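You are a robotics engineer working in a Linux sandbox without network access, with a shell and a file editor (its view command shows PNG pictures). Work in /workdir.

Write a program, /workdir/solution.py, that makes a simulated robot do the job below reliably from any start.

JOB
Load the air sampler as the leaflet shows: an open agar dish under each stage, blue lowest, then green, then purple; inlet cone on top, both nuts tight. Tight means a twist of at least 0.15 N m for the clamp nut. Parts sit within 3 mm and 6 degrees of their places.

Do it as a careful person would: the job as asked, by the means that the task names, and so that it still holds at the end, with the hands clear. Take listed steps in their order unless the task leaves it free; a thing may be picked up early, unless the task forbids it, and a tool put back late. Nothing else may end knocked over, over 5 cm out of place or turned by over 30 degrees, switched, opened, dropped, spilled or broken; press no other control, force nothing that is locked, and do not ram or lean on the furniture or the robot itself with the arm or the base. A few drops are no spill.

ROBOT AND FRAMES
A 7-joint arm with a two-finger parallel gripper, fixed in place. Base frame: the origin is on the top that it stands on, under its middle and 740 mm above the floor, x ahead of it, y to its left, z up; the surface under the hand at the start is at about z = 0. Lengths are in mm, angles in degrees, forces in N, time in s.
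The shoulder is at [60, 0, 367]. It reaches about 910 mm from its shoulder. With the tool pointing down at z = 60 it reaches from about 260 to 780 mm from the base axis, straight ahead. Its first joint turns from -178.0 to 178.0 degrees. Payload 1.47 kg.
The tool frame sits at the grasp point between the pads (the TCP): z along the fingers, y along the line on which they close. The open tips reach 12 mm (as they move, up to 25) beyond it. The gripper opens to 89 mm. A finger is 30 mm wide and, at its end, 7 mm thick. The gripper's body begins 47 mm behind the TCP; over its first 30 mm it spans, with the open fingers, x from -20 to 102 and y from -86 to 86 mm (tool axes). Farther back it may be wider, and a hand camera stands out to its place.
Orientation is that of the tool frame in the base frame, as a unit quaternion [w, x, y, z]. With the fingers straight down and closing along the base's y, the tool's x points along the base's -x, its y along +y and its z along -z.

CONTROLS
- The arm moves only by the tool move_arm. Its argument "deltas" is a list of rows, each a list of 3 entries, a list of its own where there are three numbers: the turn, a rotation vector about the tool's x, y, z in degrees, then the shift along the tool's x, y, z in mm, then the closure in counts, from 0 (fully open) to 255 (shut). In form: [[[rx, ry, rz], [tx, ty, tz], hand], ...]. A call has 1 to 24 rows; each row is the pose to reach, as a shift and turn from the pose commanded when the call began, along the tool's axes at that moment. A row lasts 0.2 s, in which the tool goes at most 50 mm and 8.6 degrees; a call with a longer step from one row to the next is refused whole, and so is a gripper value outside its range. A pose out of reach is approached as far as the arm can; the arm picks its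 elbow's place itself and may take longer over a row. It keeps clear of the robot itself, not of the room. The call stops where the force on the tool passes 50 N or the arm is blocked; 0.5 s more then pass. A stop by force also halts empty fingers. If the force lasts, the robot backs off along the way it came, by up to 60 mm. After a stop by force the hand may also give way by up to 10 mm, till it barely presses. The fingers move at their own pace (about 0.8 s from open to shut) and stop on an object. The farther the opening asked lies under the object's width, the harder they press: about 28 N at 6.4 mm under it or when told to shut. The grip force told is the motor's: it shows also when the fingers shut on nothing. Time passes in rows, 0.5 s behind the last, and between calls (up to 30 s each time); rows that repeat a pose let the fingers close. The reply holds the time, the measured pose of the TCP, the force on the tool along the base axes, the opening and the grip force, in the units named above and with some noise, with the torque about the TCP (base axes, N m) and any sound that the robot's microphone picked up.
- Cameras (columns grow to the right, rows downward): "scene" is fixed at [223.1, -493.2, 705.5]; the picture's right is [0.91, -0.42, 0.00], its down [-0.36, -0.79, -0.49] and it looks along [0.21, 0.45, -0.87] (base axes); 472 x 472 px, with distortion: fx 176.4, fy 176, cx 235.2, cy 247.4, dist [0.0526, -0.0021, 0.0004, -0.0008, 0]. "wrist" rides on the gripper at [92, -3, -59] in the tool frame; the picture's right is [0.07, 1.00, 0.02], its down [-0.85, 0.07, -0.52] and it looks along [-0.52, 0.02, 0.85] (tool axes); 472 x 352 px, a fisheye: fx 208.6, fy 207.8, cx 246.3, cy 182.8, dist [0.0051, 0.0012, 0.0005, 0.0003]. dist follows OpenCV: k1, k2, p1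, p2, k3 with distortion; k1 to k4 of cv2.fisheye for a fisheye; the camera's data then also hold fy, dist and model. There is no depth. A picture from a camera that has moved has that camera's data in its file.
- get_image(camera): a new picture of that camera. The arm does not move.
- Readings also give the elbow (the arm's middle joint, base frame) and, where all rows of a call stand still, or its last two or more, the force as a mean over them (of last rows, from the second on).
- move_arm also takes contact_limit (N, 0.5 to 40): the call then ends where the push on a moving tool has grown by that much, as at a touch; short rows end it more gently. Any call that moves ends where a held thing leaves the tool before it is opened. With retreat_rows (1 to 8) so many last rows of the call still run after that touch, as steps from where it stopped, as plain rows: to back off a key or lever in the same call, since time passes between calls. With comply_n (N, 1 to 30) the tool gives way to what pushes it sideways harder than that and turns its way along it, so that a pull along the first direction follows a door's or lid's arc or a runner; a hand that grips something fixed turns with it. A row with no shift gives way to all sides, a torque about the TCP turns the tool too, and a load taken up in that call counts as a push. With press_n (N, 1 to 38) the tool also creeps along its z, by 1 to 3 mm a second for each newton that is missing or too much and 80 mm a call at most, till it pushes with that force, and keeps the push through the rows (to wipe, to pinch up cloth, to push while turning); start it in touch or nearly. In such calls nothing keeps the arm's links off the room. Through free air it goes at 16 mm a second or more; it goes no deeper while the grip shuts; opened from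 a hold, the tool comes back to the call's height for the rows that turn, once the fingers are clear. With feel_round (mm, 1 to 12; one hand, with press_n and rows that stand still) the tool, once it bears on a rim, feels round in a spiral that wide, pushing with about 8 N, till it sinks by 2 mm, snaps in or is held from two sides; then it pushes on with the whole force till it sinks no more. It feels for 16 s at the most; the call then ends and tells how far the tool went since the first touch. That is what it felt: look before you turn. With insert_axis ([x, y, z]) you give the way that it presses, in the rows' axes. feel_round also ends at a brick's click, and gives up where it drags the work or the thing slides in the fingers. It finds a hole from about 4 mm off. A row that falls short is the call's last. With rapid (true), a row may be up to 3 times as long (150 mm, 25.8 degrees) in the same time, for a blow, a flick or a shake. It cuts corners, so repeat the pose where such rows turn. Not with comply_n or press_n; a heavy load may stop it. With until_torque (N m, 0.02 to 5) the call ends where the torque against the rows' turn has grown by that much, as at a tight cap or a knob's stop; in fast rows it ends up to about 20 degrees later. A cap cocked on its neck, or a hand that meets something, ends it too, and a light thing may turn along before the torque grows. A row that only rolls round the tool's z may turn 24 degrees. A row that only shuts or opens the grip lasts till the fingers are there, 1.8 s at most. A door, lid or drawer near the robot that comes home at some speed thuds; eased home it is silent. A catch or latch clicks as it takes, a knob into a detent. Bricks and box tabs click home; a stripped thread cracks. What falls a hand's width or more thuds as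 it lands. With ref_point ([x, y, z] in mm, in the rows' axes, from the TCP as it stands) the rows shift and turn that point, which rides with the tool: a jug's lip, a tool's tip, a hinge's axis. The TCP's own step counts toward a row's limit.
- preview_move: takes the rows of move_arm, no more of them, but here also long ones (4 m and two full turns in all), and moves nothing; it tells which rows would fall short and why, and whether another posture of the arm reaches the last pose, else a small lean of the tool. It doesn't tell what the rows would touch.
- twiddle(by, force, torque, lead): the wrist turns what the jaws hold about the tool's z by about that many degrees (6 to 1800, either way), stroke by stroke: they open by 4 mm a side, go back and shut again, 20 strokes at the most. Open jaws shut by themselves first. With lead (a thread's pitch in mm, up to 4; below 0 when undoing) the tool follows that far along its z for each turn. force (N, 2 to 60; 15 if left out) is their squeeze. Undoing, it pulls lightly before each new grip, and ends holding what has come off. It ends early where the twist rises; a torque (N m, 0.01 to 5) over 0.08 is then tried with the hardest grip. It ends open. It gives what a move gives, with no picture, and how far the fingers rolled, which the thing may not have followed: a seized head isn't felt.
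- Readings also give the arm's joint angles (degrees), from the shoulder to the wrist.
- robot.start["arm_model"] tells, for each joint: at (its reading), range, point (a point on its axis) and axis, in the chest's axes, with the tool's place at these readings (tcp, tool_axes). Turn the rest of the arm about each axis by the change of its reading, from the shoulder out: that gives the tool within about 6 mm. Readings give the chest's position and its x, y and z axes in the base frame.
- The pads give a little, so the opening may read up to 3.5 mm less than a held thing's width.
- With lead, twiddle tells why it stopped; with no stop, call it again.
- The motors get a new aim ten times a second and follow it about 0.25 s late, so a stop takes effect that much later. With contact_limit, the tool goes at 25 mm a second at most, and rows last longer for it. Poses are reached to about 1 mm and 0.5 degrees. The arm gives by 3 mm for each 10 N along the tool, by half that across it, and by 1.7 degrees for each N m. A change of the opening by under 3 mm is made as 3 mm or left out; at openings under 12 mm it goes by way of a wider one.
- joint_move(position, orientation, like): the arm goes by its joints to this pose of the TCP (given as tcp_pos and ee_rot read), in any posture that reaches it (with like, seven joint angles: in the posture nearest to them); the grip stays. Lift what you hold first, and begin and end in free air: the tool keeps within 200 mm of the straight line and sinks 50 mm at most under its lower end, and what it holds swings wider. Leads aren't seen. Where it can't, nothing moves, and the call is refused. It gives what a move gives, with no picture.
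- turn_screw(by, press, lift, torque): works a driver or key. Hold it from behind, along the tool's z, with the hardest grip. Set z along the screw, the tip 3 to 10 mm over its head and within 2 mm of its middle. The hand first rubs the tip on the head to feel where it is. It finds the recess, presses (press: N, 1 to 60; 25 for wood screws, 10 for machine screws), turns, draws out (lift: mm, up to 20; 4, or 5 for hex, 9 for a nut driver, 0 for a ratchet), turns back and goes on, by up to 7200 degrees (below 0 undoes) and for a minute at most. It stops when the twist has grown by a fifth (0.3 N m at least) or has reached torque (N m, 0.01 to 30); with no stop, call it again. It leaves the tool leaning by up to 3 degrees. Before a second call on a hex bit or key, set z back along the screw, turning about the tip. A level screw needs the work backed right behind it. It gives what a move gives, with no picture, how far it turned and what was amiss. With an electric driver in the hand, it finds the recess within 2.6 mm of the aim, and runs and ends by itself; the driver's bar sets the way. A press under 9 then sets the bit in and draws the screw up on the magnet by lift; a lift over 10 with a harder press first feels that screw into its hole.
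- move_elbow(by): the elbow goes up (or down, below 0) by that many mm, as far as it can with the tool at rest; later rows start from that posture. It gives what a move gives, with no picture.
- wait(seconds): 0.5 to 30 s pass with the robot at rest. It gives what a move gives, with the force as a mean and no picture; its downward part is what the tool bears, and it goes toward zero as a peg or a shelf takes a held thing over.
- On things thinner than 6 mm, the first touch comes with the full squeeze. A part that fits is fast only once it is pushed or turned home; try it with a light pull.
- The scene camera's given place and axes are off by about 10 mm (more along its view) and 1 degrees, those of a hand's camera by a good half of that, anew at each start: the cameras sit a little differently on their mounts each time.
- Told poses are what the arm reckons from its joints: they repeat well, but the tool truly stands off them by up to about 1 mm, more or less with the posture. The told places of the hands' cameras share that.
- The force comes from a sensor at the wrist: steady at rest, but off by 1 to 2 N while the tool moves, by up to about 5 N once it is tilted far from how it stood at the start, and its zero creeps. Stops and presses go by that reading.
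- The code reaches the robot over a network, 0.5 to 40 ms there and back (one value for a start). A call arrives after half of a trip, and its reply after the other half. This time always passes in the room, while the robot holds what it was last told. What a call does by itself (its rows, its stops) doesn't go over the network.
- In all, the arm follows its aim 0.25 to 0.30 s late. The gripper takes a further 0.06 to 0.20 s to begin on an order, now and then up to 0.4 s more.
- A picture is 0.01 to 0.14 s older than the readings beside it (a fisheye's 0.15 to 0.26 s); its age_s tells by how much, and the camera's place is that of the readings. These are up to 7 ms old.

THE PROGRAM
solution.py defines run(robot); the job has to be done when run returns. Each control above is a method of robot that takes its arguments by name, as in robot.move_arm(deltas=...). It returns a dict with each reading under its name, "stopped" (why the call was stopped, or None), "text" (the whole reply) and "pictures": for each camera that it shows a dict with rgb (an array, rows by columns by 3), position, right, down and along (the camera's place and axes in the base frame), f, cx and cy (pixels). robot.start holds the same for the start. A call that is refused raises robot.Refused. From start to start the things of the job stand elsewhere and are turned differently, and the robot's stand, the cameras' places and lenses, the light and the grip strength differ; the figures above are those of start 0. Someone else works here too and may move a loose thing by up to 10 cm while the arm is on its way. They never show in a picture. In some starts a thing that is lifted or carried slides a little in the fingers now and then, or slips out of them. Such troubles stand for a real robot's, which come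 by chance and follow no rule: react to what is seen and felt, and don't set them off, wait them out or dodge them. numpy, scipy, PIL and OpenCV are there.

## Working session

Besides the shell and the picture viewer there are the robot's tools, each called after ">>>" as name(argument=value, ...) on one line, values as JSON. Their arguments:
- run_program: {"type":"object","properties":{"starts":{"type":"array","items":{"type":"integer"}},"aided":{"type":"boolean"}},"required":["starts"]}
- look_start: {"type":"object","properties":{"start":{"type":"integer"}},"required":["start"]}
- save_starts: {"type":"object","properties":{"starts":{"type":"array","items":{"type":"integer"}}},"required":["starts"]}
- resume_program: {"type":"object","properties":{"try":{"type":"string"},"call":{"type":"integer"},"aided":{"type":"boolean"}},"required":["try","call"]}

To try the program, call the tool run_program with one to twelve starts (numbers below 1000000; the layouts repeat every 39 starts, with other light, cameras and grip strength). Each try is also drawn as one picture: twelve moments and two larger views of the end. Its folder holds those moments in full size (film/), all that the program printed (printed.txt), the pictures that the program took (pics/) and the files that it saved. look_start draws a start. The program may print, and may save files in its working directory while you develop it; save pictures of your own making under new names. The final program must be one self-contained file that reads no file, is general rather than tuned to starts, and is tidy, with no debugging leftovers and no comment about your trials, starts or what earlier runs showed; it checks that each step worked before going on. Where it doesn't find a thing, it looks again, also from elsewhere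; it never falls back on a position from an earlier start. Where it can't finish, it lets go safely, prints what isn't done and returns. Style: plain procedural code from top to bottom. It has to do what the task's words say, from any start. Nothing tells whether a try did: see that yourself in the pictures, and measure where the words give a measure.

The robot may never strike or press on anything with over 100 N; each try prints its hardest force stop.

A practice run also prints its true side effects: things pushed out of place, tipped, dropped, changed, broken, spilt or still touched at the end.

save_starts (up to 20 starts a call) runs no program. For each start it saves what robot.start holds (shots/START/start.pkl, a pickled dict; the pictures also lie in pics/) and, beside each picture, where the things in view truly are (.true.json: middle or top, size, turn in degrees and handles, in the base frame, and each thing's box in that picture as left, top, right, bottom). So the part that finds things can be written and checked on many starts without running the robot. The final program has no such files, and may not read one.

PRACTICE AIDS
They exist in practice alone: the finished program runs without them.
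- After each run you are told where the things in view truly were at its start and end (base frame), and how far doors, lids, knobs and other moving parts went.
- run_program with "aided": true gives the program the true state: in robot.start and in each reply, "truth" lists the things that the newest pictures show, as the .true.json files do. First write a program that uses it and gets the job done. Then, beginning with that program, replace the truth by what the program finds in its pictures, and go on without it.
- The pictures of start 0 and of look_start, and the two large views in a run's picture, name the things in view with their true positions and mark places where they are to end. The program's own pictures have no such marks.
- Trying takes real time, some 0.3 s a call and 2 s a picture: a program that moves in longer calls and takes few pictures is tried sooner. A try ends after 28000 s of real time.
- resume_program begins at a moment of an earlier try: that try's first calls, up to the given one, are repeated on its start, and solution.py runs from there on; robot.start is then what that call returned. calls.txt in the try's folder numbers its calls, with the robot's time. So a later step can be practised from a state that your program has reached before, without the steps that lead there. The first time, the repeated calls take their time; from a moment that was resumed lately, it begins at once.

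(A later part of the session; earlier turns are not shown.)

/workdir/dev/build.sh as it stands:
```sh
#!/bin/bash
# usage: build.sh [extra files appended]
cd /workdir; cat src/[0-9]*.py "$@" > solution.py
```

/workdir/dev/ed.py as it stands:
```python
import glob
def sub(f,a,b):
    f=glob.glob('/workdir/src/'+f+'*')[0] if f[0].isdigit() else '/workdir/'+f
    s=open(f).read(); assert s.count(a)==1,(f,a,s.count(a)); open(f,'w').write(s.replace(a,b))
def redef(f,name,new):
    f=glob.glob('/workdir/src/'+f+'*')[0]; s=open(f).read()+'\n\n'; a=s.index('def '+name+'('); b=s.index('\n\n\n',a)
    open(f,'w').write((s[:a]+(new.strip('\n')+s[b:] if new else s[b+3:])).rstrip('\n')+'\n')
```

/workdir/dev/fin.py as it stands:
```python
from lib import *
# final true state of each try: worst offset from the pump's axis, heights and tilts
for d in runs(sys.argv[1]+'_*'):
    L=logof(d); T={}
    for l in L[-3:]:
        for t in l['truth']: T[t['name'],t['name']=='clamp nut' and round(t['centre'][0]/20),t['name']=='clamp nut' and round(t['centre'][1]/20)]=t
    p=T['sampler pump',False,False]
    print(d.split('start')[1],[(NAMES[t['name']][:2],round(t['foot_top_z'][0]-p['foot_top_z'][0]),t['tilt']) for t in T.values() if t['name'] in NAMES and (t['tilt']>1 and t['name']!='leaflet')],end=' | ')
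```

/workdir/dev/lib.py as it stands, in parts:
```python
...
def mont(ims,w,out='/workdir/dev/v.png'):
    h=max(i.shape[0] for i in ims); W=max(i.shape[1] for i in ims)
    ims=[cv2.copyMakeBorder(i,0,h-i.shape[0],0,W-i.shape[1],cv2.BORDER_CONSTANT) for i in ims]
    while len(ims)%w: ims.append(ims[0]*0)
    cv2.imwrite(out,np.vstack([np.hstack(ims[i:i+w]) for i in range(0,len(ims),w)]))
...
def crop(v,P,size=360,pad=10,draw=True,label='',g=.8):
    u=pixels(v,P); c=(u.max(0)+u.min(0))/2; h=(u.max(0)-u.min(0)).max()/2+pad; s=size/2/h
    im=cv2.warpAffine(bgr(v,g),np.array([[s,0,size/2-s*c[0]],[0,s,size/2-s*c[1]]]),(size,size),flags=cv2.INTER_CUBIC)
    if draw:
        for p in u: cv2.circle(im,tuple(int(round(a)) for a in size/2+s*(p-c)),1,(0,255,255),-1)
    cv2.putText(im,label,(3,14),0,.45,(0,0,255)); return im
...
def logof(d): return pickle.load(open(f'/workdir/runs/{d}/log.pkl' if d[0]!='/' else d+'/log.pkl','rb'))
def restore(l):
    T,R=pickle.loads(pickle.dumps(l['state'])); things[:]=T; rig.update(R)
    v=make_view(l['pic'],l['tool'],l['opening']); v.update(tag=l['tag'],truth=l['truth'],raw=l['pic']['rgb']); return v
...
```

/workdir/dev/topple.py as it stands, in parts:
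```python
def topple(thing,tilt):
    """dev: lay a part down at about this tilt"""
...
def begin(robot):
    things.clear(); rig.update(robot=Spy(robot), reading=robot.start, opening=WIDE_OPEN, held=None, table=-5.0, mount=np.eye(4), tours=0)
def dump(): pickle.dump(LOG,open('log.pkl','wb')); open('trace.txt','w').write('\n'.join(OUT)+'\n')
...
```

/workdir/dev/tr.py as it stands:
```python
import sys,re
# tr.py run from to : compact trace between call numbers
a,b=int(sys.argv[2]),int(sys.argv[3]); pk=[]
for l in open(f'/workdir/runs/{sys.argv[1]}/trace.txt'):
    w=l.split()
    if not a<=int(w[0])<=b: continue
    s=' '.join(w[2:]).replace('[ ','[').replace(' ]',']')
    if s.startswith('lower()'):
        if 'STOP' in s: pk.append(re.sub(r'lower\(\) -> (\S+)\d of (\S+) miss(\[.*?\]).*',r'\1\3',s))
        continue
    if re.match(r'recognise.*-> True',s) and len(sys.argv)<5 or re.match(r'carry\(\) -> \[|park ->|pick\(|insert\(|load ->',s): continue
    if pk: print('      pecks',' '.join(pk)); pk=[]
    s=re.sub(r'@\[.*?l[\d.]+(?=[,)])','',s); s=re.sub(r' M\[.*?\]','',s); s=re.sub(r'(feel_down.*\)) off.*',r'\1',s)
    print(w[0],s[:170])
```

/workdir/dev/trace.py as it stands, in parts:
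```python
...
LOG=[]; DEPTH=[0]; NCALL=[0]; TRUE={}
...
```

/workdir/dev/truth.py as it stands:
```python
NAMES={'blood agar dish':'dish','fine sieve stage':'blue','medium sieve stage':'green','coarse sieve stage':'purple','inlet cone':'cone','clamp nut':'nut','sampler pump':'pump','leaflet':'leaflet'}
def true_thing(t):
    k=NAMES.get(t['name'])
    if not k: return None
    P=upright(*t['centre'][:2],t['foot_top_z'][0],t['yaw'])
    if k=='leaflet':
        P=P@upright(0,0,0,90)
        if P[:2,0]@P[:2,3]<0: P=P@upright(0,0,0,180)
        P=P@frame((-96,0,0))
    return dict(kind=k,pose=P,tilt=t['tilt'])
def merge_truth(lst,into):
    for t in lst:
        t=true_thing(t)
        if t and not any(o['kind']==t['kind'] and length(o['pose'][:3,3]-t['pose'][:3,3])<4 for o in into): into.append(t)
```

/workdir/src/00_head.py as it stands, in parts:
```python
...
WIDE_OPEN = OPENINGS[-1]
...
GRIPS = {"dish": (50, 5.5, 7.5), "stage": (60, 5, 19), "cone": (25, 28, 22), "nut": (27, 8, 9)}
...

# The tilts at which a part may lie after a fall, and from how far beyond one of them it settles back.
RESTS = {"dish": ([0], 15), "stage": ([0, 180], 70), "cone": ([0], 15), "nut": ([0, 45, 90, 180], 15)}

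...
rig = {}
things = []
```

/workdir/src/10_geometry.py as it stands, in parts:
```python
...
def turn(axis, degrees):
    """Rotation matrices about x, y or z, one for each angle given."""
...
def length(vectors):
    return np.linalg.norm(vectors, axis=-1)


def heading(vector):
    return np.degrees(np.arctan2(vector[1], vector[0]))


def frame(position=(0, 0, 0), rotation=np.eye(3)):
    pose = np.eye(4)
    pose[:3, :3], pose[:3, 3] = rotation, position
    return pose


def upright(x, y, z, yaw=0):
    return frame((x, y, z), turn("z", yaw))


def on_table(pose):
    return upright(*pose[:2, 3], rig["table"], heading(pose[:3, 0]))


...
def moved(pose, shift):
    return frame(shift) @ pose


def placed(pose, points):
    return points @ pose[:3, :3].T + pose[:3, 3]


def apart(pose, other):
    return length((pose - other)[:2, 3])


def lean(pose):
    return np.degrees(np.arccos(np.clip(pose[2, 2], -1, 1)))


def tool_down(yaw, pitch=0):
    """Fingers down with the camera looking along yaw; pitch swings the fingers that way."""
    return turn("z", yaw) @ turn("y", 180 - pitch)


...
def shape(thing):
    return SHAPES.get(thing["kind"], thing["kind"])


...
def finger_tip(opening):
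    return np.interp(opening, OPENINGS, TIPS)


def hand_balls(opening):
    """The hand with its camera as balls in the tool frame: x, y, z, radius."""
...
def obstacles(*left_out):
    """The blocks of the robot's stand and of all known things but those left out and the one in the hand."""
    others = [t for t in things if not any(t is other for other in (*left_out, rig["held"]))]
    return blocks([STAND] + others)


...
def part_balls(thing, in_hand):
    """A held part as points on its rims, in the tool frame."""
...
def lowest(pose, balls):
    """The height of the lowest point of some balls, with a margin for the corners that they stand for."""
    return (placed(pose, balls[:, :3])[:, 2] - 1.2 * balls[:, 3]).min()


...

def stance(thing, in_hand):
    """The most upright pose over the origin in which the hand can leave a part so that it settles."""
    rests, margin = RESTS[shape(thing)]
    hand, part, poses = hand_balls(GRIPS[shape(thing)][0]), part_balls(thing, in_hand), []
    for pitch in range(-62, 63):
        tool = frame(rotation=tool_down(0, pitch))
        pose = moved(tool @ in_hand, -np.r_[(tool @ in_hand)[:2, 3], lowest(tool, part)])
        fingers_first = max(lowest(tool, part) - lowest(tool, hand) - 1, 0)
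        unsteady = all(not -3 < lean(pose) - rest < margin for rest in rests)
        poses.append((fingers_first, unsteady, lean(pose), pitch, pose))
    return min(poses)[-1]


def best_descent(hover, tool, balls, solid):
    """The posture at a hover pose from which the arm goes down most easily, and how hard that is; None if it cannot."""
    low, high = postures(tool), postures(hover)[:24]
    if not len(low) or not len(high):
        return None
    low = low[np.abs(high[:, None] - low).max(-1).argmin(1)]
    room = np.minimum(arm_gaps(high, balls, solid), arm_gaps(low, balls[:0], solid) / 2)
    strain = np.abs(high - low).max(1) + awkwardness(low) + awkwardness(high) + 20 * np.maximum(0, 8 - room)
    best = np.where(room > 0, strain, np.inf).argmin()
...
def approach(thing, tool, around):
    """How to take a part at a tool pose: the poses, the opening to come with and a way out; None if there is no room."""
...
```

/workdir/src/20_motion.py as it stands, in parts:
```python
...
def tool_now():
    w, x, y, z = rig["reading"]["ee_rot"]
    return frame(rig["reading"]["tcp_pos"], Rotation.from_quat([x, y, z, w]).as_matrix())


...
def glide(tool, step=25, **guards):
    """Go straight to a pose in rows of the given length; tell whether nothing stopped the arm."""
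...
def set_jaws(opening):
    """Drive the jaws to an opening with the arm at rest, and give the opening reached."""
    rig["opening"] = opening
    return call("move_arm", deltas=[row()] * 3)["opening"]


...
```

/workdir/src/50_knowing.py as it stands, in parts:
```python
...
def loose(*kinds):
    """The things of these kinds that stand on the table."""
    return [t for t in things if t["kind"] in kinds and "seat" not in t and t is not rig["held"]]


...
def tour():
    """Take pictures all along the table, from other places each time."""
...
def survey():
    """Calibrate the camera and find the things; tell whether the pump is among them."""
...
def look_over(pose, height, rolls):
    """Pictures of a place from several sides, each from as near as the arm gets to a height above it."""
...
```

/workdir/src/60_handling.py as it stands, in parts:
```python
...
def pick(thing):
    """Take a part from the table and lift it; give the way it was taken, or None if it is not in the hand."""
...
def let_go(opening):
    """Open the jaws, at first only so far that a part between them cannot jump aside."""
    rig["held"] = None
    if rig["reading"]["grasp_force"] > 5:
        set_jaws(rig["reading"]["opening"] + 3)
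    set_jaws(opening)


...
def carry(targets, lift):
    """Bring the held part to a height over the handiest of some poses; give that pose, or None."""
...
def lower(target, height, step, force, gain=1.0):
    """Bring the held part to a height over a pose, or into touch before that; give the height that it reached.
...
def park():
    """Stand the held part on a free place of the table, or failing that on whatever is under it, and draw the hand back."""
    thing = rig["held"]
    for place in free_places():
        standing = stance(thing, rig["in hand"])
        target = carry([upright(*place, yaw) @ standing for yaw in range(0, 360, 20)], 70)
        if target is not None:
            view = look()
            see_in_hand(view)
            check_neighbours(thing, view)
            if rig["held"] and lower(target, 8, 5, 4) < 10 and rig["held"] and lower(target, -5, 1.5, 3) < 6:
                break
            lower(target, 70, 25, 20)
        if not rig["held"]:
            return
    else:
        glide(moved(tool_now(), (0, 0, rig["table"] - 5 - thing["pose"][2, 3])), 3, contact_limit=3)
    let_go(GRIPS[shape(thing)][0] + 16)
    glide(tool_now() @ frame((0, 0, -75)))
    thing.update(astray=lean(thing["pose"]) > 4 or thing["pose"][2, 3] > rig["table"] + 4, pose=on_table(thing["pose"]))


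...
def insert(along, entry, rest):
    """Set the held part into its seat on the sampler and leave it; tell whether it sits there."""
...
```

>>> run_program(starts=[115,116,117,118,119,120,121,125,126,127,147,150], aided=true)

```text
start 115: the program ran to its end; ended at 942 s after 425 calls; force stops 0; side effects: none; picture: runs/044_start115/film.png
truly, at the start (base frame, mm): blood agar dish middle [427.0, 294.0, 6.0], turned 29.0 degrees; fine sieve stage middle [305.0, -369.0, 11.0], turned -55.0 degrees; blood agar dish middle [604.0, 69.0, 6.0], turned -8.0 degrees; medium sieve stage middle [190.0, -229.0, 11.0], turned 61.0 degrees; blood agar dish middle [390.0, 101.0, 6.0], turned -44.0 degrees; coarse sieve stage middle [-10.0, -246.0, 11.0], turned -151.0 degrees; inlet cone middle [87.0, -375.0, 24.0], turned -73.0 degrees; clamp nut middle [544.0, 171.0, 8.0], turned 138.0 degrees; clamp nut middle [759.0, 124.0, 8.0], turned -12.0 degrees; sampler pump middle [420.0, -68.0, 77.0], turned -159.0 degrees; leaflet middle [589.0, -260.0, 132.0], turned -133.0 degrees
truly, at the end (base frame, mm): fine sieve stage middle [420.0, -67.0, 73.0], turned 21.0 degrees; medium sieve stage middle [419.0, -68.0, 97.0], turned -159.0 degrees; coarse sieve stage middle [420.0, -68.0, 121.0], turned 21.0 degrees; inlet cone middle [419.0, -69.0, 158.0], turned 21.0 degrees; clamp nut middle [373.0, -87.0, 151.0], turned 19.0 degrees; clamp nut middle [466.0, -50.0, 151.0], turned -10.0 degrees; sampler pump middle [420.0, -68.0, 77.0], turned -159.0 degrees; leaflet middle [589.0, -260.0, 132.0], turned -133.0 degrees

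start 116: the program ran to its end; ended at 1095 s after 525 calls; force stops 0; side effects: none; picture: runs/044_start116/film.png
truly, at the start (base frame, mm): blood agar dish middle [461.0, 125.0, -3.0], turned 144.0 degrees; fine sieve stage middle [235.0, -33.0, 2.0], turned 62.0 degrees; blood agar dish middle [591.0, 177.0, -3.0], turned 2.0 degrees; medium sieve stage middle [45.0, -289.0, 2.0], turned 50.0 degrees; blood agar dish middle [747.0, 82.0, -3.0], turned 65.0 degrees; coarse sieve stage middle [252.0, -239.0, 2.0], turned 32.0 degrees; inlet cone middle [287.0, -410.0, 15.0], turned -137.0 degrees; clamp nut middle [540.0, -64.0, -1.0], turned -121.0 degrees; clamp nut middle [596.0, 40.0, -1.0], turned -92.0 degrees
truly, at the end (base frame, mm): fine sieve stage middle [438.0, -132.0, 64.0], turned 42.0 degrees; medium sieve stage middle [437.0, -132.0, 88.0], turned -138.0 degrees; coarse sieve stage middle [438.0, -132.0, 112.0], turned 42.0 degrees; inlet cone middle [437.0, -131.0, 149.0], turned -138.0 degrees; clamp nut middle [474.0, -99.0, 143.0], turned -95.0 degrees; clamp nut middle [400.0, -166.0, 143.0], turned -160.0 degrees; sampler pump middle [437.0, -132.0, 69.0], turned -138.0 degrees; leaflet middle [608.0, -256.0, 123.0], turned -134.0 degrees

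start 117: the program ran to its end; ended at 1122 s after 741 calls; force stops 0; side effects: none; picture: runs/044_start117/film.png
truly, at the start (base frame, mm): blood agar dish middle [466.0, 207.0, 6.0], turned -144.0 degrees; fine sieve stage middle [153.0, -168.0, 11.0], turned 15.0 degrees; blood agar dish middle [268.0, 570.0, 6.0], turned -140.0 degrees; medium sieve stage middle [325.0, -6.0, 11.0], turned 134.0 degrees; blood agar dish middle [384.0, 365.0, 6.0], turned -75.0 degrees; coarse sieve stage middle [467.0, 19.0, 11.0], turned 33.0 degrees; inlet cone middle [319.0, -217.0, 24.0], turned 111.0 degrees; clamp nut middle [461.0, 508.0, 8.0], turned 85.0 degrees; clamp nut middle [229.0, 350.0, 8.0], turned -16.0 degrees
truly, at the end (base frame, mm): 
Not done: fit a green stage; fit a dish; fit a purple stage; fit a cone; fit a nut; fit a nut; tighten both nuts; see the cone and the nuts in place

start 118: the program ran to its end; ended at 953 s after 441 calls; force stops 0; side effects: none; picture: runs/044_start118/film.png
truly, at the start (base frame, mm): blood agar dish middle [300.0, 347.0, 1.0], turned 119.0 degrees; fine sieve stage middle [394.0, -23.0, 7.0], turned -62.0 degrees; blood agar dish middle [85.0, 550.0, 1.0], turned 132.0 degrees; medium sieve stage middle [191.0, -289.0, 7.0], turned -118.0 degrees; blood agar dish middle [238.0, 423.0, 1.0], turned 70.0 degrees; coarse sieve stage middle [174.0, -5.0, 7.0], turned -59.0 degrees; inlet cone middle [373.0, -223.0, 20.0], turned -71.0 degrees; clamp nut middle [231.0, 548.0, 3.0], turned -67.0 degrees; clamp nut middle [331.0, 535.0, 3.0], turned -22.0 degrees; leaflet middle [504.0, 211.0, 127.0], turned -73.0 degrees; sampler pump middle [306.0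, 169.0, 73.0], turned -73.0 degrees
truly, at the end (base frame, mm): fine sieve stage middle [306.0, 170.0, 69.0], turned 107.0 degrees; medium sieve stage middle [306.0, 170.0, 92.0], turned 107.0 degrees; coarse sieve stage middle [306.0, 170.0, 116.0], turned 107.0 degrees; inlet cone middle [306.0, 170.0, 153.0], turned -73.0 degrees; clamp nut middle [321.0, 121.0, 147.0], turned -138.0 degrees; clamp nut middle [292.0, 217.0, 147.0], turned 4.0 degrees; sampler pump middle [306.0, 169.0, 73.0], turned -73.0 degrees; leaflet middle [504.0, 211.0, 127.0], turned -73.0 degrees

start 119: the program ran to its end; ended at 1095 s after 489 calls; force stops 0; side effects: none; picture: runs/044_start119/film.png
truly, at the start (base frame, mm): blood agar dish middle [485.0, -288.0, 2.0], turned -7.0 degrees; fine sieve stage middle [170.0, -218.0, 7.0], turned -159.0 degrees; blood agar dish middle [620.0, -189.0, 2.0], turned -151.0 degrees; medium sieve stage middle [-99.0, -200.0, 7.0], turned 165.0 degrees; blood agar dish middle [708.0, -223.0, 2.0], turned 172.0 degrees; coarse sieve stage middle [185.0, -400.0, 7.0], turned -30.0 degrees; inlet cone middle [-7.0, -334.0, 20.0], turned 169.0 degrees; clamp nut middle [594.0, -239.0, 4.0], turned -149.0 degrees; clamp nut middle [451.0, 3.0, 4.0], turned -78.0 degrees; sampler pump middle [320.0, -302.0, 74.0], turned -126.0 degrees; leaflet middle [405.0, -527.0, 128.0], turned -167.0 degrees
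truly, at the end (base frame, mm): fine sieve stage middle [320.0, -303.0, 69.0], turned 54.0 degrees; medium sieve stage middle [320.0, -303.0, 93.0], turned 54.0 degrees; coarse sieve stage middle [320.0, -303.0, 117.0], turned -126.0 degrees; inlet cone middle [320.0, -303.0, 154.0], turned -126.0 degrees; clamp nut middle [349.0, -262.0, 148.0], turned 118.0 degrees; clamp nut middle [291.0, -343.0, 148.0], turned 102.0 degrees; sampler pump middle [320.0, -302.0, 74.0], turned -126.0 degrees; leaflet middle [405.0, -527.0, 128.0], turned -167.0 degrees

start 120: the program ran to its end; ended at 930 s after 416 calls; force stops 0; side effects: none; picture: runs/044_start120/film.png
truly, at the start (base frame, mm): blood agar dish middle [663.0, 96.0, 5.0], turned 17.0 degrees; fine sieve stage middle [367.0, -227.0, 11.0], turned -12.0 degrees; blood agar dish middle [422.0, 263.0, 5.0], turned 171.0 degrees; medium sieve stage middle [303.0, -110.0, 11.0], turned -163.0 degrees; blood agar dish middle [707.0, 309.0, 5.0], turned 61.0 degrees; coarse sieve stage middle [480.0, -126.0, 11.0], turned 73.0 degrees; inlet cone middle [292.0, -352.0, 24.0], turned 126.0 degrees; clamp nut middle [634.0, 269.0, 7.0], turned -80.0 degrees; clamp nut middle [369.0, 147.0, 7.0], turned -163.0 degrees; sampler pump middle [432.0, 29.0, 77.0], turned -136.0 degrees; leaflet middle [656.0, -188.0, 131.0], turned -129.0 degrees
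truly, at the end (base frame, mm): fine sieve stage middle [431.0, 30.0, 73.0], turned 44.0 degrees; medium sieve stage middle [432.0, 29.0, 97.0], turned -136.0 degrees; coarse sieve stage middle [431.0, 29.0, 121.0], turned 44.0 degrees; inlet cone middle [431.0, 29.0, 158.0], turned -135.0 degrees; clamp nut middle [395.0, -6.0, 151.0], turned -152.0 degrees; clamp nut middle [467.0, 64.0, 151.0], turned -166.0 degrees; sampler pump middle [431.0, 29.0, 77.0], turned -136.0 degrees; leaflet middle [656.0, -188.0, 131.0], turned -129.0 degrees

start 121: the program ran to its end; ended at 838 s after 691 calls; force stops 0; side effects: none; picture: runs/044_start121/film.png
truly, at the start (base frame, mm): blood agar dish middle [277.0, 204.0, 0.0], turned 134.0 degrees; fine sieve stage middle [452.0, -138.0, 6.0], turned 35.0 degrees; blood agar dish middle [360.0, 300.0, 0.0], turned -153.0 degrees; medium sieve stage middle [205.0, -244.0, 6.0], turned 179.0 degrees; blood agar dish middle [240.0, 504.0, 0.0], turned -172.0 degrees; coarse sieve stage middle [218.0, -43.0, 6.0], turned 118.0 degrees; inlet cone middle [463.0, -329.0, 19.0], turned -31.0 degrees; clamp nut middle [109.0, 319.0, 2.0], turned -169.0 degrees; clamp nut middle [390.0, 224.0, 2.0], turned 150.0 degrees; leaflet middle [608.0, 191.0, 126.0], turned -83.0 degrees; sampler pump middle [355.0, 41.0, 72.0], turned -70.0 degrees
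truly, at the end (base frame, mm): fine sieve stage middle [355.0, 42.0, 68.0], turned -70.0 degrees; blood agar dish middle [404.0, 115.0, 19.0], turned 130.0 degrees; medium sieve stage middle [355.0, 41.0, 92.0], turned -70.0 degrees; coarse sieve stage middle [218.0, -43.0, 6.0], turned 118.0 degrees; inlet cone middle [463.0, -329.0, 19.0], turned -31.0 degrees; clamp nut middle [109.0, 319.0, 2.0], turned -169.0 degrees; clamp nut middle [390.0, 224.0, 2.0], turned 150.0 degrees; sampler pump middle [355.0, 41.0, 72.0], turned -70.0 degrees
Not done: fit a dish; fit a purple stage; fit a cone; fit a nut; fit a nut; tighten both nuts; see the cone and the nuts in place

start 125: the program ran to its end; ended at 1040 s after 457 calls; force stops 0; side effects: none; picture: runs/044_start125/film.png
truly, at the start (base frame, mm): blood agar dish middle [419.0, 285.0, 3.0], turned -94.0 degrees; fine sieve stage middle [552.0, -284.0, 8.0], turned -167.0 degrees; blood agar dish middle [278.0, 324.0, 3.0], turned 40.0 degrees; medium sieve stage middle [576.0, 84.0, 8.0], turned -58.0 degrees; blood agar dish middle [103.0, 398.0, 3.0], turned 130.0 degrees; coarse sieve stage middle [455.0, -85.0, 8.0], turned -7.0 degrees; inlet cone middle [653.0, -187.0, 21.0], turned 175.0 degrees; clamp nut middle [323.0, 289.0, 5.0], turned -25.0 degrees; clamp nut middle [271.0, 406.0, 5.0], turned 39.0 degrees; leaflet middle [610.0, 376.0, 129.0], turned -34.0 degrees; sampler pump middle [419.0, 149.0, 75.0], turned -37.0 degrees
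truly, at the end (base frame, mm): fine sieve stage middle [419.0, 148.0, 70.0], turned 143.0 degrees; medium sieve stage middle [418.0, 148.0, 94.0], turned -37.0 degrees; coarse sieve stage middle [418.0, 148.0, 118.0], turned -37.0 degrees; inlet cone middle [418.0, 148.0, 155.0], turned 143.0 degrees; clamp nut middle [378.0, 178.0, 149.0], turned -92.0 degrees; clamp nut middle [458.0, 118.0, 149.0], turned 109.0 degrees; sampler pump middle [418.0, 148.0, 75.0], turned -37.0 degrees; leaflet middle [610.0, 376.0, 129.0], turned -34.0 degrees

start 126: the program ran to its end; ended at 956 s after 431 calls; force stops 0; side effects: none; picture: runs/044_start126/film.png
truly, at the start (base frame, mm): blood agar dish middle [423.0, 132.0, -2.0], turned 168.0 degrees; fine sieve stage middle [270.0, -334.0, 3.0], turned -136.0 degrees; blood agar dish middle [601.0, -24.0, -2.0], turned 53.0 degrees; medium sieve stage middle [410.0, -35.0, 3.0], turned 14.0 degrees; blood agar dish middle [668.0, -125.0, -2.0], turned -75.0 degrees; coarse sieve stage middle [-127.0, -270.0, 3.0], turned 83.0 degrees; inlet cone middle [138.0, -344.0, 16.0], turned 27.0 degrees; clamp nut middle [389.0, -284.0, 0.0], turned 50.0 degrees; clamp nut middle [582.0, 79.0, 0.0], turned 14.0 degrees; sampler pump middle [287.0, -192.0, 69.0], turned -145.0 degrees
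truly, at the end (base frame, mm): fine sieve stage middle [287.0, -193.0, 65.0], turned 35.0 degrees; medium sieve stage middle [288.0, -191.0, 89.0], turned 35.0 degrees; coarse sieve stage middle [287.0, -193.0, 113.0], turned -145.0 degrees; inlet cone middle [287.0, -192.0, 150.0], turned 35.0 degrees; clamp nut middle [328.0, -163.0, 144.0], turned 71.0 degrees; clamp nut middle [246.0, -221.0, 144.0], turned -70.0 degrees; sampler pump middle [287.0, -192.0, 69.0], turned -145.0 degrees; leaflet middle [541.0, -376.0, 124.0], turned -141.0 degrees

start 127: the program ran to its end; ended at 1037 s after 484 calls; force stops 0; side effects: none; picture: runs/044_start127/film.png
truly, at the start (base frame, mm): blood agar dish middle [554.0, -421.0, -3.0], turned -59.0 degrees; fine sieve stage middle [-40.0, -235.0, 2.0], turned 147.0 degrees; blood agar dish middle [681.0, -289.0, -3.0], turned 72.0 degrees; medium sieve stage middle [241.0, -80.0, 2.0], turned 19.0 degrees; blood agar dish middle [284.0, -438.0, -3.0], turned -54.0 degrees; coarse sieve stage middle [120.0, -315.0, 2.0], turned -128.0 degrees; inlet cone middle [61.0, -538.0, 15.0], turned 85.0 degrees; clamp nut middle [479.0, -246.0, -1.0], turned -3.0 degrees; clamp nut middle [331.0, -403.0, -1.0], turned -162.0 degrees; sampler pump middle [328.0, -312.0, 68.0], turned -179.0 degrees; leaflet middle [404.0, -622.0, 123.0], turned -179.0 degrees
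truly, at the end (base frame, mm): fine sieve stage middle [328.0, -312.0, 64.0], turned -180.0 degrees; medium sieve stage middle [327.0, -312.0, 88.0], turned 1.0 degrees; coarse sieve stage middle [327.0, -312.0, 112.0], turned 1.0 degrees; inlet cone middle [328.0, -311.0, 149.0], turned -180.0 degrees; clamp nut middle [278.0, -312.0, 142.0], turned -70.0 degrees; clamp nut middle [378.0, -311.0, 143.0], turned -125.0 degrees; sampler pump middle [328.0, -311.0, 68.0], turned -179.0 degrees; leaflet middle [404.0, -622.0, 123.0], turned -179.0 degrees

start 147: the program ran to its end; ended at 1032 s after 485 calls; force stops 0; side effects: none; picture: runs/044_start147/film.png
truly, at the start (base frame, mm): blood agar dish middle [392.0, 460.0, 0.0], turned -150.0 degrees; fine sieve stage middle [185.0, -118.0, 5.0], turned -132.0 degrees; blood agar dish middle [395.0, 578.0, 0.0], turned -99.0 degrees; medium sieve stage middle [329.0, 25.0, 5.0], turned 70.0 degrees; blood agar dish middle [303.0, 488.0, 0.0], turned 82.0 degrees; coarse sieve stage middle [107.0, 207.0, 5.0], turned -139.0 degrees; inlet cone middle [339.0, -183.0, 18.0], turned -60.0 degrees; clamp nut middle [318.0, 583.0, 2.0], turned 103.0 degrees; clamp nut middle [216.0, 382.0, 2.0], turned 99.0 degrees; sampler pump middle [344.0, 301.0, 72.0], turned -97.0 degrees; leaflet middle [627.0, 251.0, 126.0], turned -90.0 degrees
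truly, at the end (base frame, mm): fine sieve stage middle [343.0, 301.0, 67.0], turned -97.0 degrees; medium sieve stage middle [343.0, 301.0, 91.0], turned 83.0 degrees; coarse sieve stage middle [343.0, 301.0, 115.0], turned -97.0 degrees; inlet cone middle [343.0, 300.0, 152.0], turned 83.0 degrees; clamp nut middle [337.0, 251.0, 146.0], turned 22.0 degrees; clamp nut middle [350.0, 350.0, 146.0], turned 57.0 degrees; sampler pump middle [343.0, 301.0, 72.0], turned -97.0 degrees; leaflet middle [627.0, 251.0, 126.0], turned -90.0 degrees

start 150: the program ran to its end; ended at 1125 s after 538 calls; force stops 0; side effects: none; picture: runs/044_start150/film.png
truly, at the start (base frame, mm): blood agar dish middle [308.0, 20.0, -2.0], turned -23.0 degrees; fine sieve stage middle [-123.0, -234.0, 4.0], turned 94.0 degrees; blood agar dish middle [394.0, -245.0, -2.0], turned -140.0 degrees; medium sieve stage middle [218.0, -362.0, 4.0], turned 163.0 degrees; blood agar dish middle [486.0, -22.0, -2.0], turned 42.0 degrees; coarse sieve stage middle [166.0, -226.0, 4.0], turned -157.0 degrees; inlet cone middle [82.0, -502.0, 17.0], turned 78.0 degrees; clamp nut middle [425.0, 11.0, 0.0], turned -103.0 degrees; clamp nut middle [601.0, 211.0, 0.0], turned 99.0 degrees; sampler pump middle [327.0, -150.0, 70.0], turned -148.0 degrees; leaflet middle [522.0, -369.0, 124.0], turned -132.0 degrees
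truly, at the end (base frame, mm): fine sieve stage middle [328.0, -150.0, 66.0], turned -148.0 degrees; medium sieve stage middle [327.0, -150.0, 90.0], turned -148.0 degrees; coarse sieve stage middle [328.0, -150.0, 114.0], turned 32.0 degrees; inlet cone middle [327.0, -149.0, 151.0], turned -148.0 degrees; clamp nut middle [370.0, -123.0, 144.0], turned -115.0 degrees; clamp nut middle [285.0, -176.0, 144.0], turned 7.0 degrees; sampler pump middle [327.0, -149.0, 70.0], turned -148.0 degrees; leaflet middle [522.0, -369.0, 124.0], turned -132.0 degrees
```

```bash
cd /workdir/dev && python3 summ.py 044 2; cat ../runs/044_*/printed.txt; python3 fin.py 044
```

```text
044_start115 T di:1, bl:0,1, di:1, gr:0,1, di:1, pu:0,1, co:1, nu:g!p!1, nu:2, .63/.22+.01/.30 .45/.22+.00/.30 .06/.22+.00/.30 .00/.22+.00/.30 t941.8
044_start116 T di:g!p!1, bl:P0,2, di:g!p!F1, gr:i!F0,1, di:1, pu:0,1, co:1, nu:1, nu:1, .68/.22+.00/.30 .49/.22+.00/.30 .00/.22+.00/.30 .03/.22+.00/.30 t1095.3
      172 253.5 ! move_arm stopped in row 6: the held thing left the tool; the commanded pose is now the measured one [747.0, 82.4, 84.7] op 43.2 g 0.1
      236 336.1 ! joint_move heard: thud | stopped: the held thing left the tool; the commanded pose is now the measured one [192.3, -277.4, 168.2] op 51.8 g 0.6
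044_start117 T di:1, bl:PF0,1, di:1, gr:i!FPFPFPFPFPFPFPFPFPFPFPFPFPFP t1122.4
      101 142.4 ! joint_move stopped: the held thing left the tool; the commanded pose is now the measured one [291.5, -85.9, 142.4] op 51.6 g 0.0
      201 283.6 ! joint_move heard: thud | stopped: the held thing left the tool; the commanded pose is now the measured one [370.7, 131.6, 233.8] op 51.9 g 0.0
044_start118 T di:1, bl:0,1, di:1, gr:0,1, di:1, pu:P0,1, co:1, nu:1, nu:1, .63/.22+.00/.30 .54/.22+.00/.30 .00/.22+.00/.30 .12/.22+.00/.30 t952.7
044_start119 T di:1, bl:g!p!1,1, di:1,s!C gr:P1,1, di:1, pu:0,1, co:1, nu:1, nu:1, .66/.22+.03/.30 .53/.22+.09/.30 .05/.22+.00/.30 .00/.22+.00/.30 t1095.0
044_start120 T di:1, bl:0,1, di:1, gr:0,1, di:1, pu:0,1, co:1, nu:1, nu:1, .63/.22+.00/.30 .47/.22+.00/.30 .12/.22+.00/.30 .00/.22+.00/.30 t929.8
044_start121 T di:1, bl:1,1, di:i!Fr!r!r!r!r!r!1, gr:1,1, di:TTTTTTTTTTTTTTT t837.8
      140 205.5 ! joint_move heard: thud | stopped: the held thing left the tool; the commanded pose is now the measured one [386.5, 129.0, 242.9] op 44.0 g 0.0
      145 216.3 !TRUE TILT blood agar dish [404.0, 115.0, 19.0] 76
044_start125 T di:1, bl:0,1, di:1, gr:0,1, di:1, pu:0,1, co:1, nu:5X,8, nu:1, 1.03/.22+.00/.30 .44/.22+.07/.30 .03/.22+.00/.30 .06/.22+.00/.30 t1040.3
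044_start126 T di:1, bl:0,2, di:1, gr:0,1, di:1, pu:0,1, co:g!p!1, nu:1, nu:1, .67/.22+.00/.30 .47/.22+.15/.30 .13/.22+.00/.30 .06/.22+.00/.30s! t955.8
044_start127 T di:1, bl:g!p!0,1, di:1, gr:P0,1, di:1, pu:0,3, co:1, nu:2, nu:5X,4, .69/.22+.00/.30 .46/.22+.00/.30 .00/.22+.00/.30 .00/.22+.00/.30 t1037.1
044_start147 T di:1, bl:P0,1, di:1, gr:0,1, di:1, pu:P0,1, co:g!p!3, nu:1, nu:1, .71/.22+.00/.30 .46/.22+.00/.30 .00/.22+.00/.30 .00/.22+.00/.30 t1031.7
044_start150 T di:g!p!1, bl:0,1, di:1, gr:0,7X,i!PCF0,1, di:1, pu:0,1, co:1, nu:1, nu:1, .62/.22+.15/.30 .54/.22+.11/.30 .00/.22+.00/.30 .09/.22+.03/.30 t1125.3
Not done: fit a green stage; fit a dish; fit a purple stage; fit a cone; fit a nut; fit a nut; tighten both nuts; see the cone and the nuts in place
Not done: fit a dish; fit a purple stage; fit a cone; fit a nut; fit a nut; tighten both nuts; see the cone and the nuts in place
115 [] | 116 [] | 117 [('gr', 69, 177)] | 118 [] | 119 [] | 120 [] | 121 [] | 125 [] | 126 [] | 127 [] | 147 [] | 150 [] | 
```

```bash
cd /workdir/dev && cat pics.py | head -20; python3 tr.py 044_start117 200 300 | grep -v "TRUE TILT" | cut -c1-170 | head -24; python3 tr.py 044_start121 139 185 | cut -c1-150 | grep -v "TRUE TILT" | head -14
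```

```text
from lib import *
# pics.py run n1 n2 ... : whole pictures; nH = crop of held with outline, nP = pump outline, nS = last seated
L=logof(sys.argv[1]); ims=[]
for a in sys.argv[2:]:
    v=restore(L[int(a.rstrip('HPSh'))])
    if a[-1] in 'PS' or a[-1] in 'Hh' and rig['held']:
        t=rig['held'] if a[-1] in 'Hh' else loose('pump')[0] if a[-1]=='P' else max((t for t in things if 'seat' in t),key=lambda t:t['seat'][2,3])
        ims.append(crop(v,placed(t['pose'],visible_edges(v,t)[:,:3]),420,label=a+' '+v['tag'],draw=a[-1]!='h'))
    else:
        im=np.ascontiguousarray(v['raw'][...,::-1]); cv2.putText(im,a+' '+v['tag'],(3,14),0,.5,(0,255,255)); ims.append(im)
mont(ims,min(4,len(ims)))
200 see_in_hand(view42) -> True [0.5 0.3 25.5] swing[-0.2 0.3] like0.78 ERR[0.2 -0.6 1.2] yaw-0.4 tilt1
201 ! joint_move heard: thud | stopped: the held thing left the tool; the commanded pose is now the measured one [370.7, 131.6, 233.8] op 51.9 g 0.0
202 carry() -> None
202 insert -> False
215 measure_pump() -> True pump@[352.8 215.6 -0.3] y72.0 l0.0 mount[1.46, 5.71, 4.03, -0.13, 0.6, -0.77] table-0.3
215 find_again(green)
229 see_how_it_lies(green, [3]) -> 0.80 [410.6 42.1 23.7] y15.3 l180.0
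229 find_again -> None
229 grasps(green) -> [53]
233 travel([-127.5 77.4 43.8 171.9 6. -15.6 -136.]) -> False
234 travel([-122.1 69.6 47.3 165.9 -1.3 -0.8 -126.]) -> False
247 grip(green) -> True op58.8 F[0.4, 0.4, -0.8] g18.5
247 pick -> way cost2175 lean180 direct=False
249 see_in_hand(view53) -> True [0. 0.5 10.4] swing[0.2 0.4] like0.77 ERR[0.4 -0.4 25.1] yaw-0.3 tilt180
249 park()
254 see_in_hand(view54) -> True [0.4 0.2 10.5] swing[0.2 0.3] like0.76 ERR[1.1 0.1 27.3] yaw0.0 tilt177
      pecks -0.5[0.7 -0.2]
259 find_again(green)
272 see_how_it_lies(green, [3]) -> 0.78 [345.8 422.3 23.7] y70.8 l180.0 ERR[0.8 0.3 24.7] yaw-0.2 tilt180
272 find_again -> None
272 grasps(green) -> [96]
285 grip(green) -> True op60.0 F[0.0, 0.0, -0.8] g22.1
285 pick -> way cost2150 lean180 direct=False
287 see_in_hand(view61) -> True [0.1 0.3 10.] swing[0.1 -0.1] like0.74 ERR[1. -0.5 25.6] yaw-0.2 tilt180
139 see_in_hand(view29) -> True [-0.2 0.1 28.3] swing[-0.7 -0.3] like0.77 ERR[0.7 -0.3 1.4] yaw-0.0 tilt0
140 ! joint_move heard: thud | stopped: the held thing left the tool; the commanded pose is now the measured one [386.5, 129.0, 242.9] op 44.0 g 0.0
141 carry() -> None
141 insert -> False
154 measure_pump() -> True pump@[355.3 41.5 -6.5] y110.4 l0.0 ERR[0.3 0.5 -0.5] yaw0.4 tilt0 mount[-0.61, 2.45, -8.54, -0.16, 0.05, -0.23] table-6.6
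154 find_again(dish)
158 recognise(dish, view34) -> False [386.7 129.4 -6.6] y-38.1 l0.0 like-0.01 ERR[-17.3 14.4 10.4] yaw0.0 tilt76
158 recognise(dish, view34) -> False [386.7 129.4 39.4] y-38.1 l0.0 like-0.01 ERR[-17.3 14.4 56.4] yaw0.0 tilt76
161 recognise(dish, view35) -> False [386.7 129.4 -6.6] y-38.1 l0.0 like-0.07 ERR[-17.3 14.4 10.4] yaw0.0 tilt76
161 recognise(dish, view35) -> False [386.7 129.4 39.4] y-38.1 l0.0 like-0.02 ERR[-17.3 14.4 56.4] yaw0.0 tilt76
164 recognise(dish, view36) -> False [386.7 129.4 -6.6] y-38.1 l0.0 like0.02 ERR[-17.3 14.4 10.4] yaw0.0 tilt76
164 recognise(dish, view36) -> False [386.7 129.4 39.4] y-38.1 l0.0 like0.09 ERR[-17.3 14.4 56.4] yaw0.0 tilt76
164 find_again -> None
164 grasps(dish) -> [36]
```

```bash
cd /workdir/dev && cat > /tmp/c.py <<'EOF'
import sys; sys.path.insert(0,'/workdir/dev')
from lib import *
L=logof('044_start121'); ims=[]
for n in (30,31,32,33,34,35,36,37):
    v=restore(L[n]); ims.append(crop(v,np.array([404,115,19.])+np.array([(-40,-40,0),(40,40,0),(40,-40,0),(-40,40,0)]),250,draw=False,label=str(n)))
mont(ims,4)
EOF
python3 /tmp/c.py; grep "see_how\|pick ->\|travel(" ../runs/044_start117/trace.txt | awk '{$1=$2="";print}' | cut -c1-90 | sed 's/see_how_it_lies(green, .3.) -> //' | tail -n +12 | head -12
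```

```text
  pick -> way cost2150 lean180 direct=False
  see_how_it_lies(green@[344.3 422.6 -0.3] y59.5 l0.0, [3]) -> 0.80 [344.2 422.9 23.7] y59
  pick -> way cost2148 lean180 direct=False
  see_how_it_lies(green@[345.5 423. -0.3] y59.1 l0.0, [3]) -> 0.80 [345.7 423.4 23.7] y59.
  pick -> way cost2149 lean180 direct=False
  see_how_it_lies(green@[345.4 423.6 -0.3] y59.9 l0.0, [3]) -> 0.79 [345.5 423.7 23.7] y59
  pick -> way cost2148 lean180 direct=False
  see_how_it_lies(green@[345.3 423.3 -0.3] y59.9 l0.0, [3]) -> 0.80 [345.6 423.7 23.7] y60
  pick -> way cost2148 lean180 direct=False
  see_how_it_lies(green@[344.9 423.8 -0.3] y59.7 l0.0, [3]) -> 0.80 [345.2 423.9 23.7] y59
  pick -> way cost2148 lean180 direct=False
  see_how_it_lies(green@[345.5 422.8 -0.3] y59.6 l0.0, [3]) -> 0.80 [345.6 423.2 23.7] y59
```

View /workdir/dev/v.png

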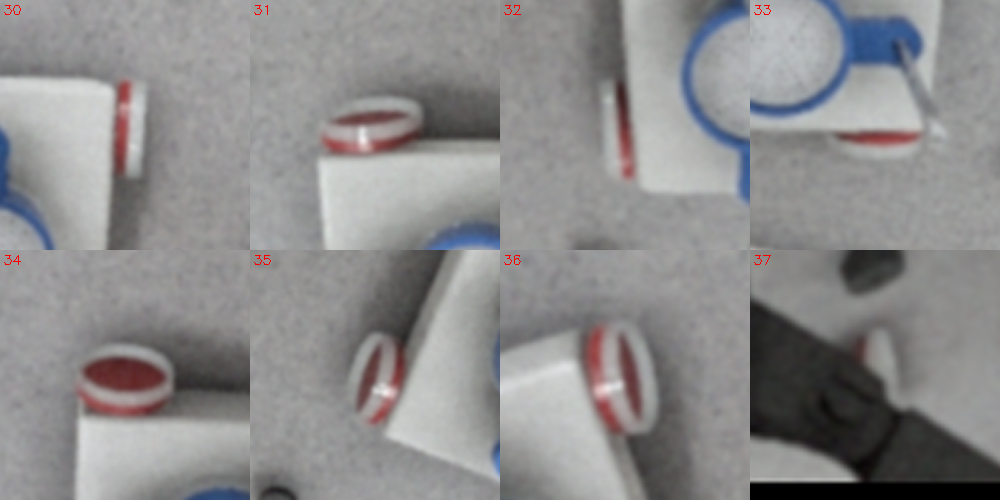

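```bash
cd /workdir/dev && rm -rf ../src_ctx7 && cp -r ../src ../src_ctx7 && cat > /tmp/ed6.py <<'EOF'
import sys; sys.path.insert(0,'/workdir/dev')
from ed import *
redef('10','grasp_pose','''
def grasp_pose(thing, yaw, pitch):
    """The tool pose that takes a part by its round wall, as near the middle of the finger tips as the table allows.

    Fingers that come across the part's axis reach a little past it.
    """
    width, low, wall = GRIPS[shape(thing)]
    axes, axis = tool_down(yaw, pitch), thing["pose"][:3, 2]
    bite = placed(thing["pose"], np.array([0, 0, low + (0.4 * wall - 2) * bool(pitch or lean(thing["pose"]) > 30)]))
    bite += width / 10 * (axes[:, 2] - axis * (axis @ axes[:, 2]))
    aside = max(0, 15 - (bite[2] - rig["table"] - 3) / np.sin(np.radians(abs(pitch)))) * np.sign(pitch) if pitch else 0
    return frame(bite, axes) @ frame((-aside, 0, -finger_tip(width)))
''')
EOF
python3 /tmp/ed6.py; cat > p7.py <<'EOF'
from lib import *
rig.update(table=-5,held=None)
for kind,h in (('green',24),('dish',13)):
  for pitch in (-60,-50):
    print(kind,pitch)
    for r in range(260,700,60):
        s=''
        for yaw in range(-180,180,15):
            t=dict(kind=kind,pose=upright(60+r,0,-5+h,yaw)@frame(rotation=turn('x',180))); things[:]=[t]
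            tool=grasp_pose(t,yaw,pitch); w=approach(t,tool,obstacles(t)); s+=str(min(9,int(w['cost']/30))) if w else '.'
        print(' ',r,s,end='')
    ih=np.linalg.inv(tool)@t['pose']; hand,part=hand_balls(GRIPS[shape(t)][0]),part_balls(t,ih)
    print('\n  ',[(p,round(lean(frame(rotation=tool_down(0,p))@ih)),round(lowest(frame(rotation=tool_down(0,p)),part)-lowest(frame(rotation=tool_down(0,p)),hand))) for p in (30,40,45,50,55,60)])
EOF
python3 p7.py
```

```text
green -60
  260 ...7322222222222222249..  320 ...3222222223222222235..  380 ..333322222242222223334.  440 .333332222.....222233333  500 .3333222.........2223333  560 .323322...........223323  620 .223322...........223322  680 .22332.............23322
   [(30, 90, -45), (40, 80, -43), (45, 75, -31), (50, 70, -17), (55, 65, -3), (60, 60, 11)]
green -50
  260 ...3332222222222222347..  320 ..433322222232222223356.  380 ..233322222232222223332.  440 ..2333222223.3222223332.  500 .22332222.......22223322  560 .2233222.........2223322  620 1123222...........222321  680 012222.............22221
   [(30, 100, -47), (40, 90, -45), (45, 85, -34), (50, 80, -21), (55, 75, -8), (60, 70, 6)]
dish -60
  260 ...6322222222222222249..  320 ...3222222223222222235..  380 ..333322222242222223334.  440 .333332222.....222233333  500 .3333222.........2223333  560 .3233222.........2223323  620 .223322...........223322  680 .22332.............23322
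   [(30, 90, -8), (40, 80, -5), (45, 75, 5), (50, 70, 18), (55, 65, 32), (60, 60, 45)]
dish -50
  260 ..93332222222222222347..  320 ..433322222232222223356.  380 ..233322222232222223332.  440 ..2333222222.2222223332.  500 .22332222.......22223322  560 .2233222.........2223322  620 1123222...........222321  680 012222.............22221
   [(30, 100, -9), (40, 90, -5), (45, 85, 5), (50, 80, 18), (55, 75, 31), (60, 70, 44)]
```

```bash
cd /workdir/dev && cat > /tmp/ed7.py <<'EOF'
import sys; sys.path.insert(0,'/workdir/dev')
from ed import *
sub('00','''# The tilts at which a part may lie after a fall, and from how far beyond one of them it settles back.
RESTS = {"dish": ([0], 15), "stage": ([0, 180], 70), "cone": ([0], 15), "nut": ([0, 45, 90, 180], 15)}''',
'''# The tilts at which a part may lie after a fall, and from how far beyond one of them and from what height it settles back.
RESTS = {"dish": ([0, 180], 71, 20), "stage": ([0, 180], 70, 0), "cone": ([0], 15, 0), "nut": ([0, 45, 90, 180], 15, 0)}''')
redef('10','stance','''
def stance(thing, in_hand):
    """The most upright pose over the origin in which the hand can leave a part so that it settles."""
    rests, margin, height = RESTS[shape(thing)]
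    hand, part, poses = hand_balls(GRIPS[shape(thing)][0]), part_balls(thing, in_hand), []
    for pitch in range(-62, 63):
        tool = frame(rotation=tool_down(0, pitch))
        raised = max(lowest(tool, part) - lowest(tool, hand) - 1, 0)
        pose = moved(tool @ in_hand, -np.r_[(tool @ in_hand)[:2, 3], lowest(tool, part) - raised - 5 * bool(raised)])
        settled = min((rest for rest in rests if -3 < lean(pose) - rest < margin), default=360)
        poses.append((max(raised - height, 0), settled, raised, lean(pose), pitch, pose))
    return min(poses)[-1]


def can_be_righted(thing, pose):
    """Whether a part that lay upside down in this pose could be taken from the side, to be turned over."""
    lying = {**thing, "pose": pose}
    tools = (grasp_pose(lying, heading(pose[:3, 0]) + twist, -60) for twist in (-10, 10, 170, 190))
    ways = [approach(lying, tool, obstacles()) for tool in tools]
    return all(ways[:2]) or all(ways[2:])
''')
sub('60','''        target = carry([upright(*place, yaw) @ standing for yaw in range(0, 360, 20)], 70)
''','''        poses = [upright(*place, yaw) @ standing for yaw in range(0, 360, 20)]
        target = carry([pose for pose in poses if lean(pose) < 170 or can_be_righted(thing, pose)], 70)
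''')
EOF
python3 /tmp/ed7.py; cat >> topple.py <<'EOF'

def lean_on_pump(thing,tilt,gap,twists=None,pitch=-60):
    """dev: leave a part leaning against a side of the pump"""
    g0=grasps
    def gr(t):
        ws=(approach(t,grasp_pose(t,heading(t['pose'][:3,0])+a,pitch),obstacles(t)) for a in twists or range(0,360,10))
        return sorted(filter(None,ws),key=lambda w:w['cost'])
    globals().update(grasps=gr)
    try: ok=pick(thing) or pick(thing)
    finally: globals().update(grasps=g0)
    if not ok: return False
    P=loose('pump')[0]['pose']; T=frame(rotation=tool_down(0,tilt+pitch)); h=rig['in hand']; S=moved(T@h,-np.r_[(T@h)[:2,3],min(lowest(T,part_balls(thing,h)),lowest(T,hand_balls(50)))])
    up=heading(S[:3,2])+180*(tilt>90); C=[]
    for a,d in ((0,75),(90,60),(180,75),(270,60)):
        for s in (0,-25,25):
            c=P@upright(0,0,0,a)@upright(d+gap,s,0,-up)@S
            if all(apart(c,t['pose'])>75 for t in things if t is not thing and t['kind']!='pump'): C.append(c)
    target=carry(C,120)
    if target is None: rig['held'] and park(); return False
    lower(target,0,4,4); let_go(GRIPS[shape(thing)][0]+14); glide(tool_now()@frame((0,0,-75)),10); glide(moved(tool_now(),(0,0,100)))
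    thing.update(astray=True,pose=on_table(thing['pose'])); return True
def shots(thing):
    set_jaws(WIDE_OPEN); a=len(LOG); look_over(thing['pose'],220,(0,70,-70))
    c=[t for l in LOG[a:] for t in l['truth'] if NAMES.get(t['name'])==thing['kind']]
    if not c: return print(thing['kind'],'unseen')
    t=min(c,key=lambda t:length(np.array(t['centre'][:2])-thing['pose'][:2,3])); b=len(LOG); thing['pose']=upright(*t['centre'][:2],rig['table'])
    look_over(thing['pose'],100,(-110,0,110)); print(thing['kind'],a,b,len(LOG),t['centre'],t['tilt'],t['yaw'],t['size'])
EOF
cat > e11.py <<'EOF'

def run(robot):
    begin(robot)
    try:
        survey(); D=sorted(loose('dish'),key=lambda t:length(t['pose'][:2,3]))
        for t,f in ((D[0],lambda t:lean_on_pump(t,70,10)),(D[1],lambda t:lean_on_pump(t,103,42)),(D[2],lambda t:topple(t,110)),(loose('cone')[0],lambda t:topple(t,115)),
                    (loose('green')[0],lambda t:lean_on_pump(t,60,22,(0,180,20,200,-20,160,45,225,-45,135)))):
            if f(t): shots(t)
            else: print(t['kind'],'not toppled')
        a=len(LOG); tour(); print('tour',a,len(LOG))
    finally: dump()
EOF
cd ..; dev/build.sh dev/truth.py dev/trace.py dev/topple.py dev/e11.py; python3 -c "import solution"
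```

```text
(no output)
```

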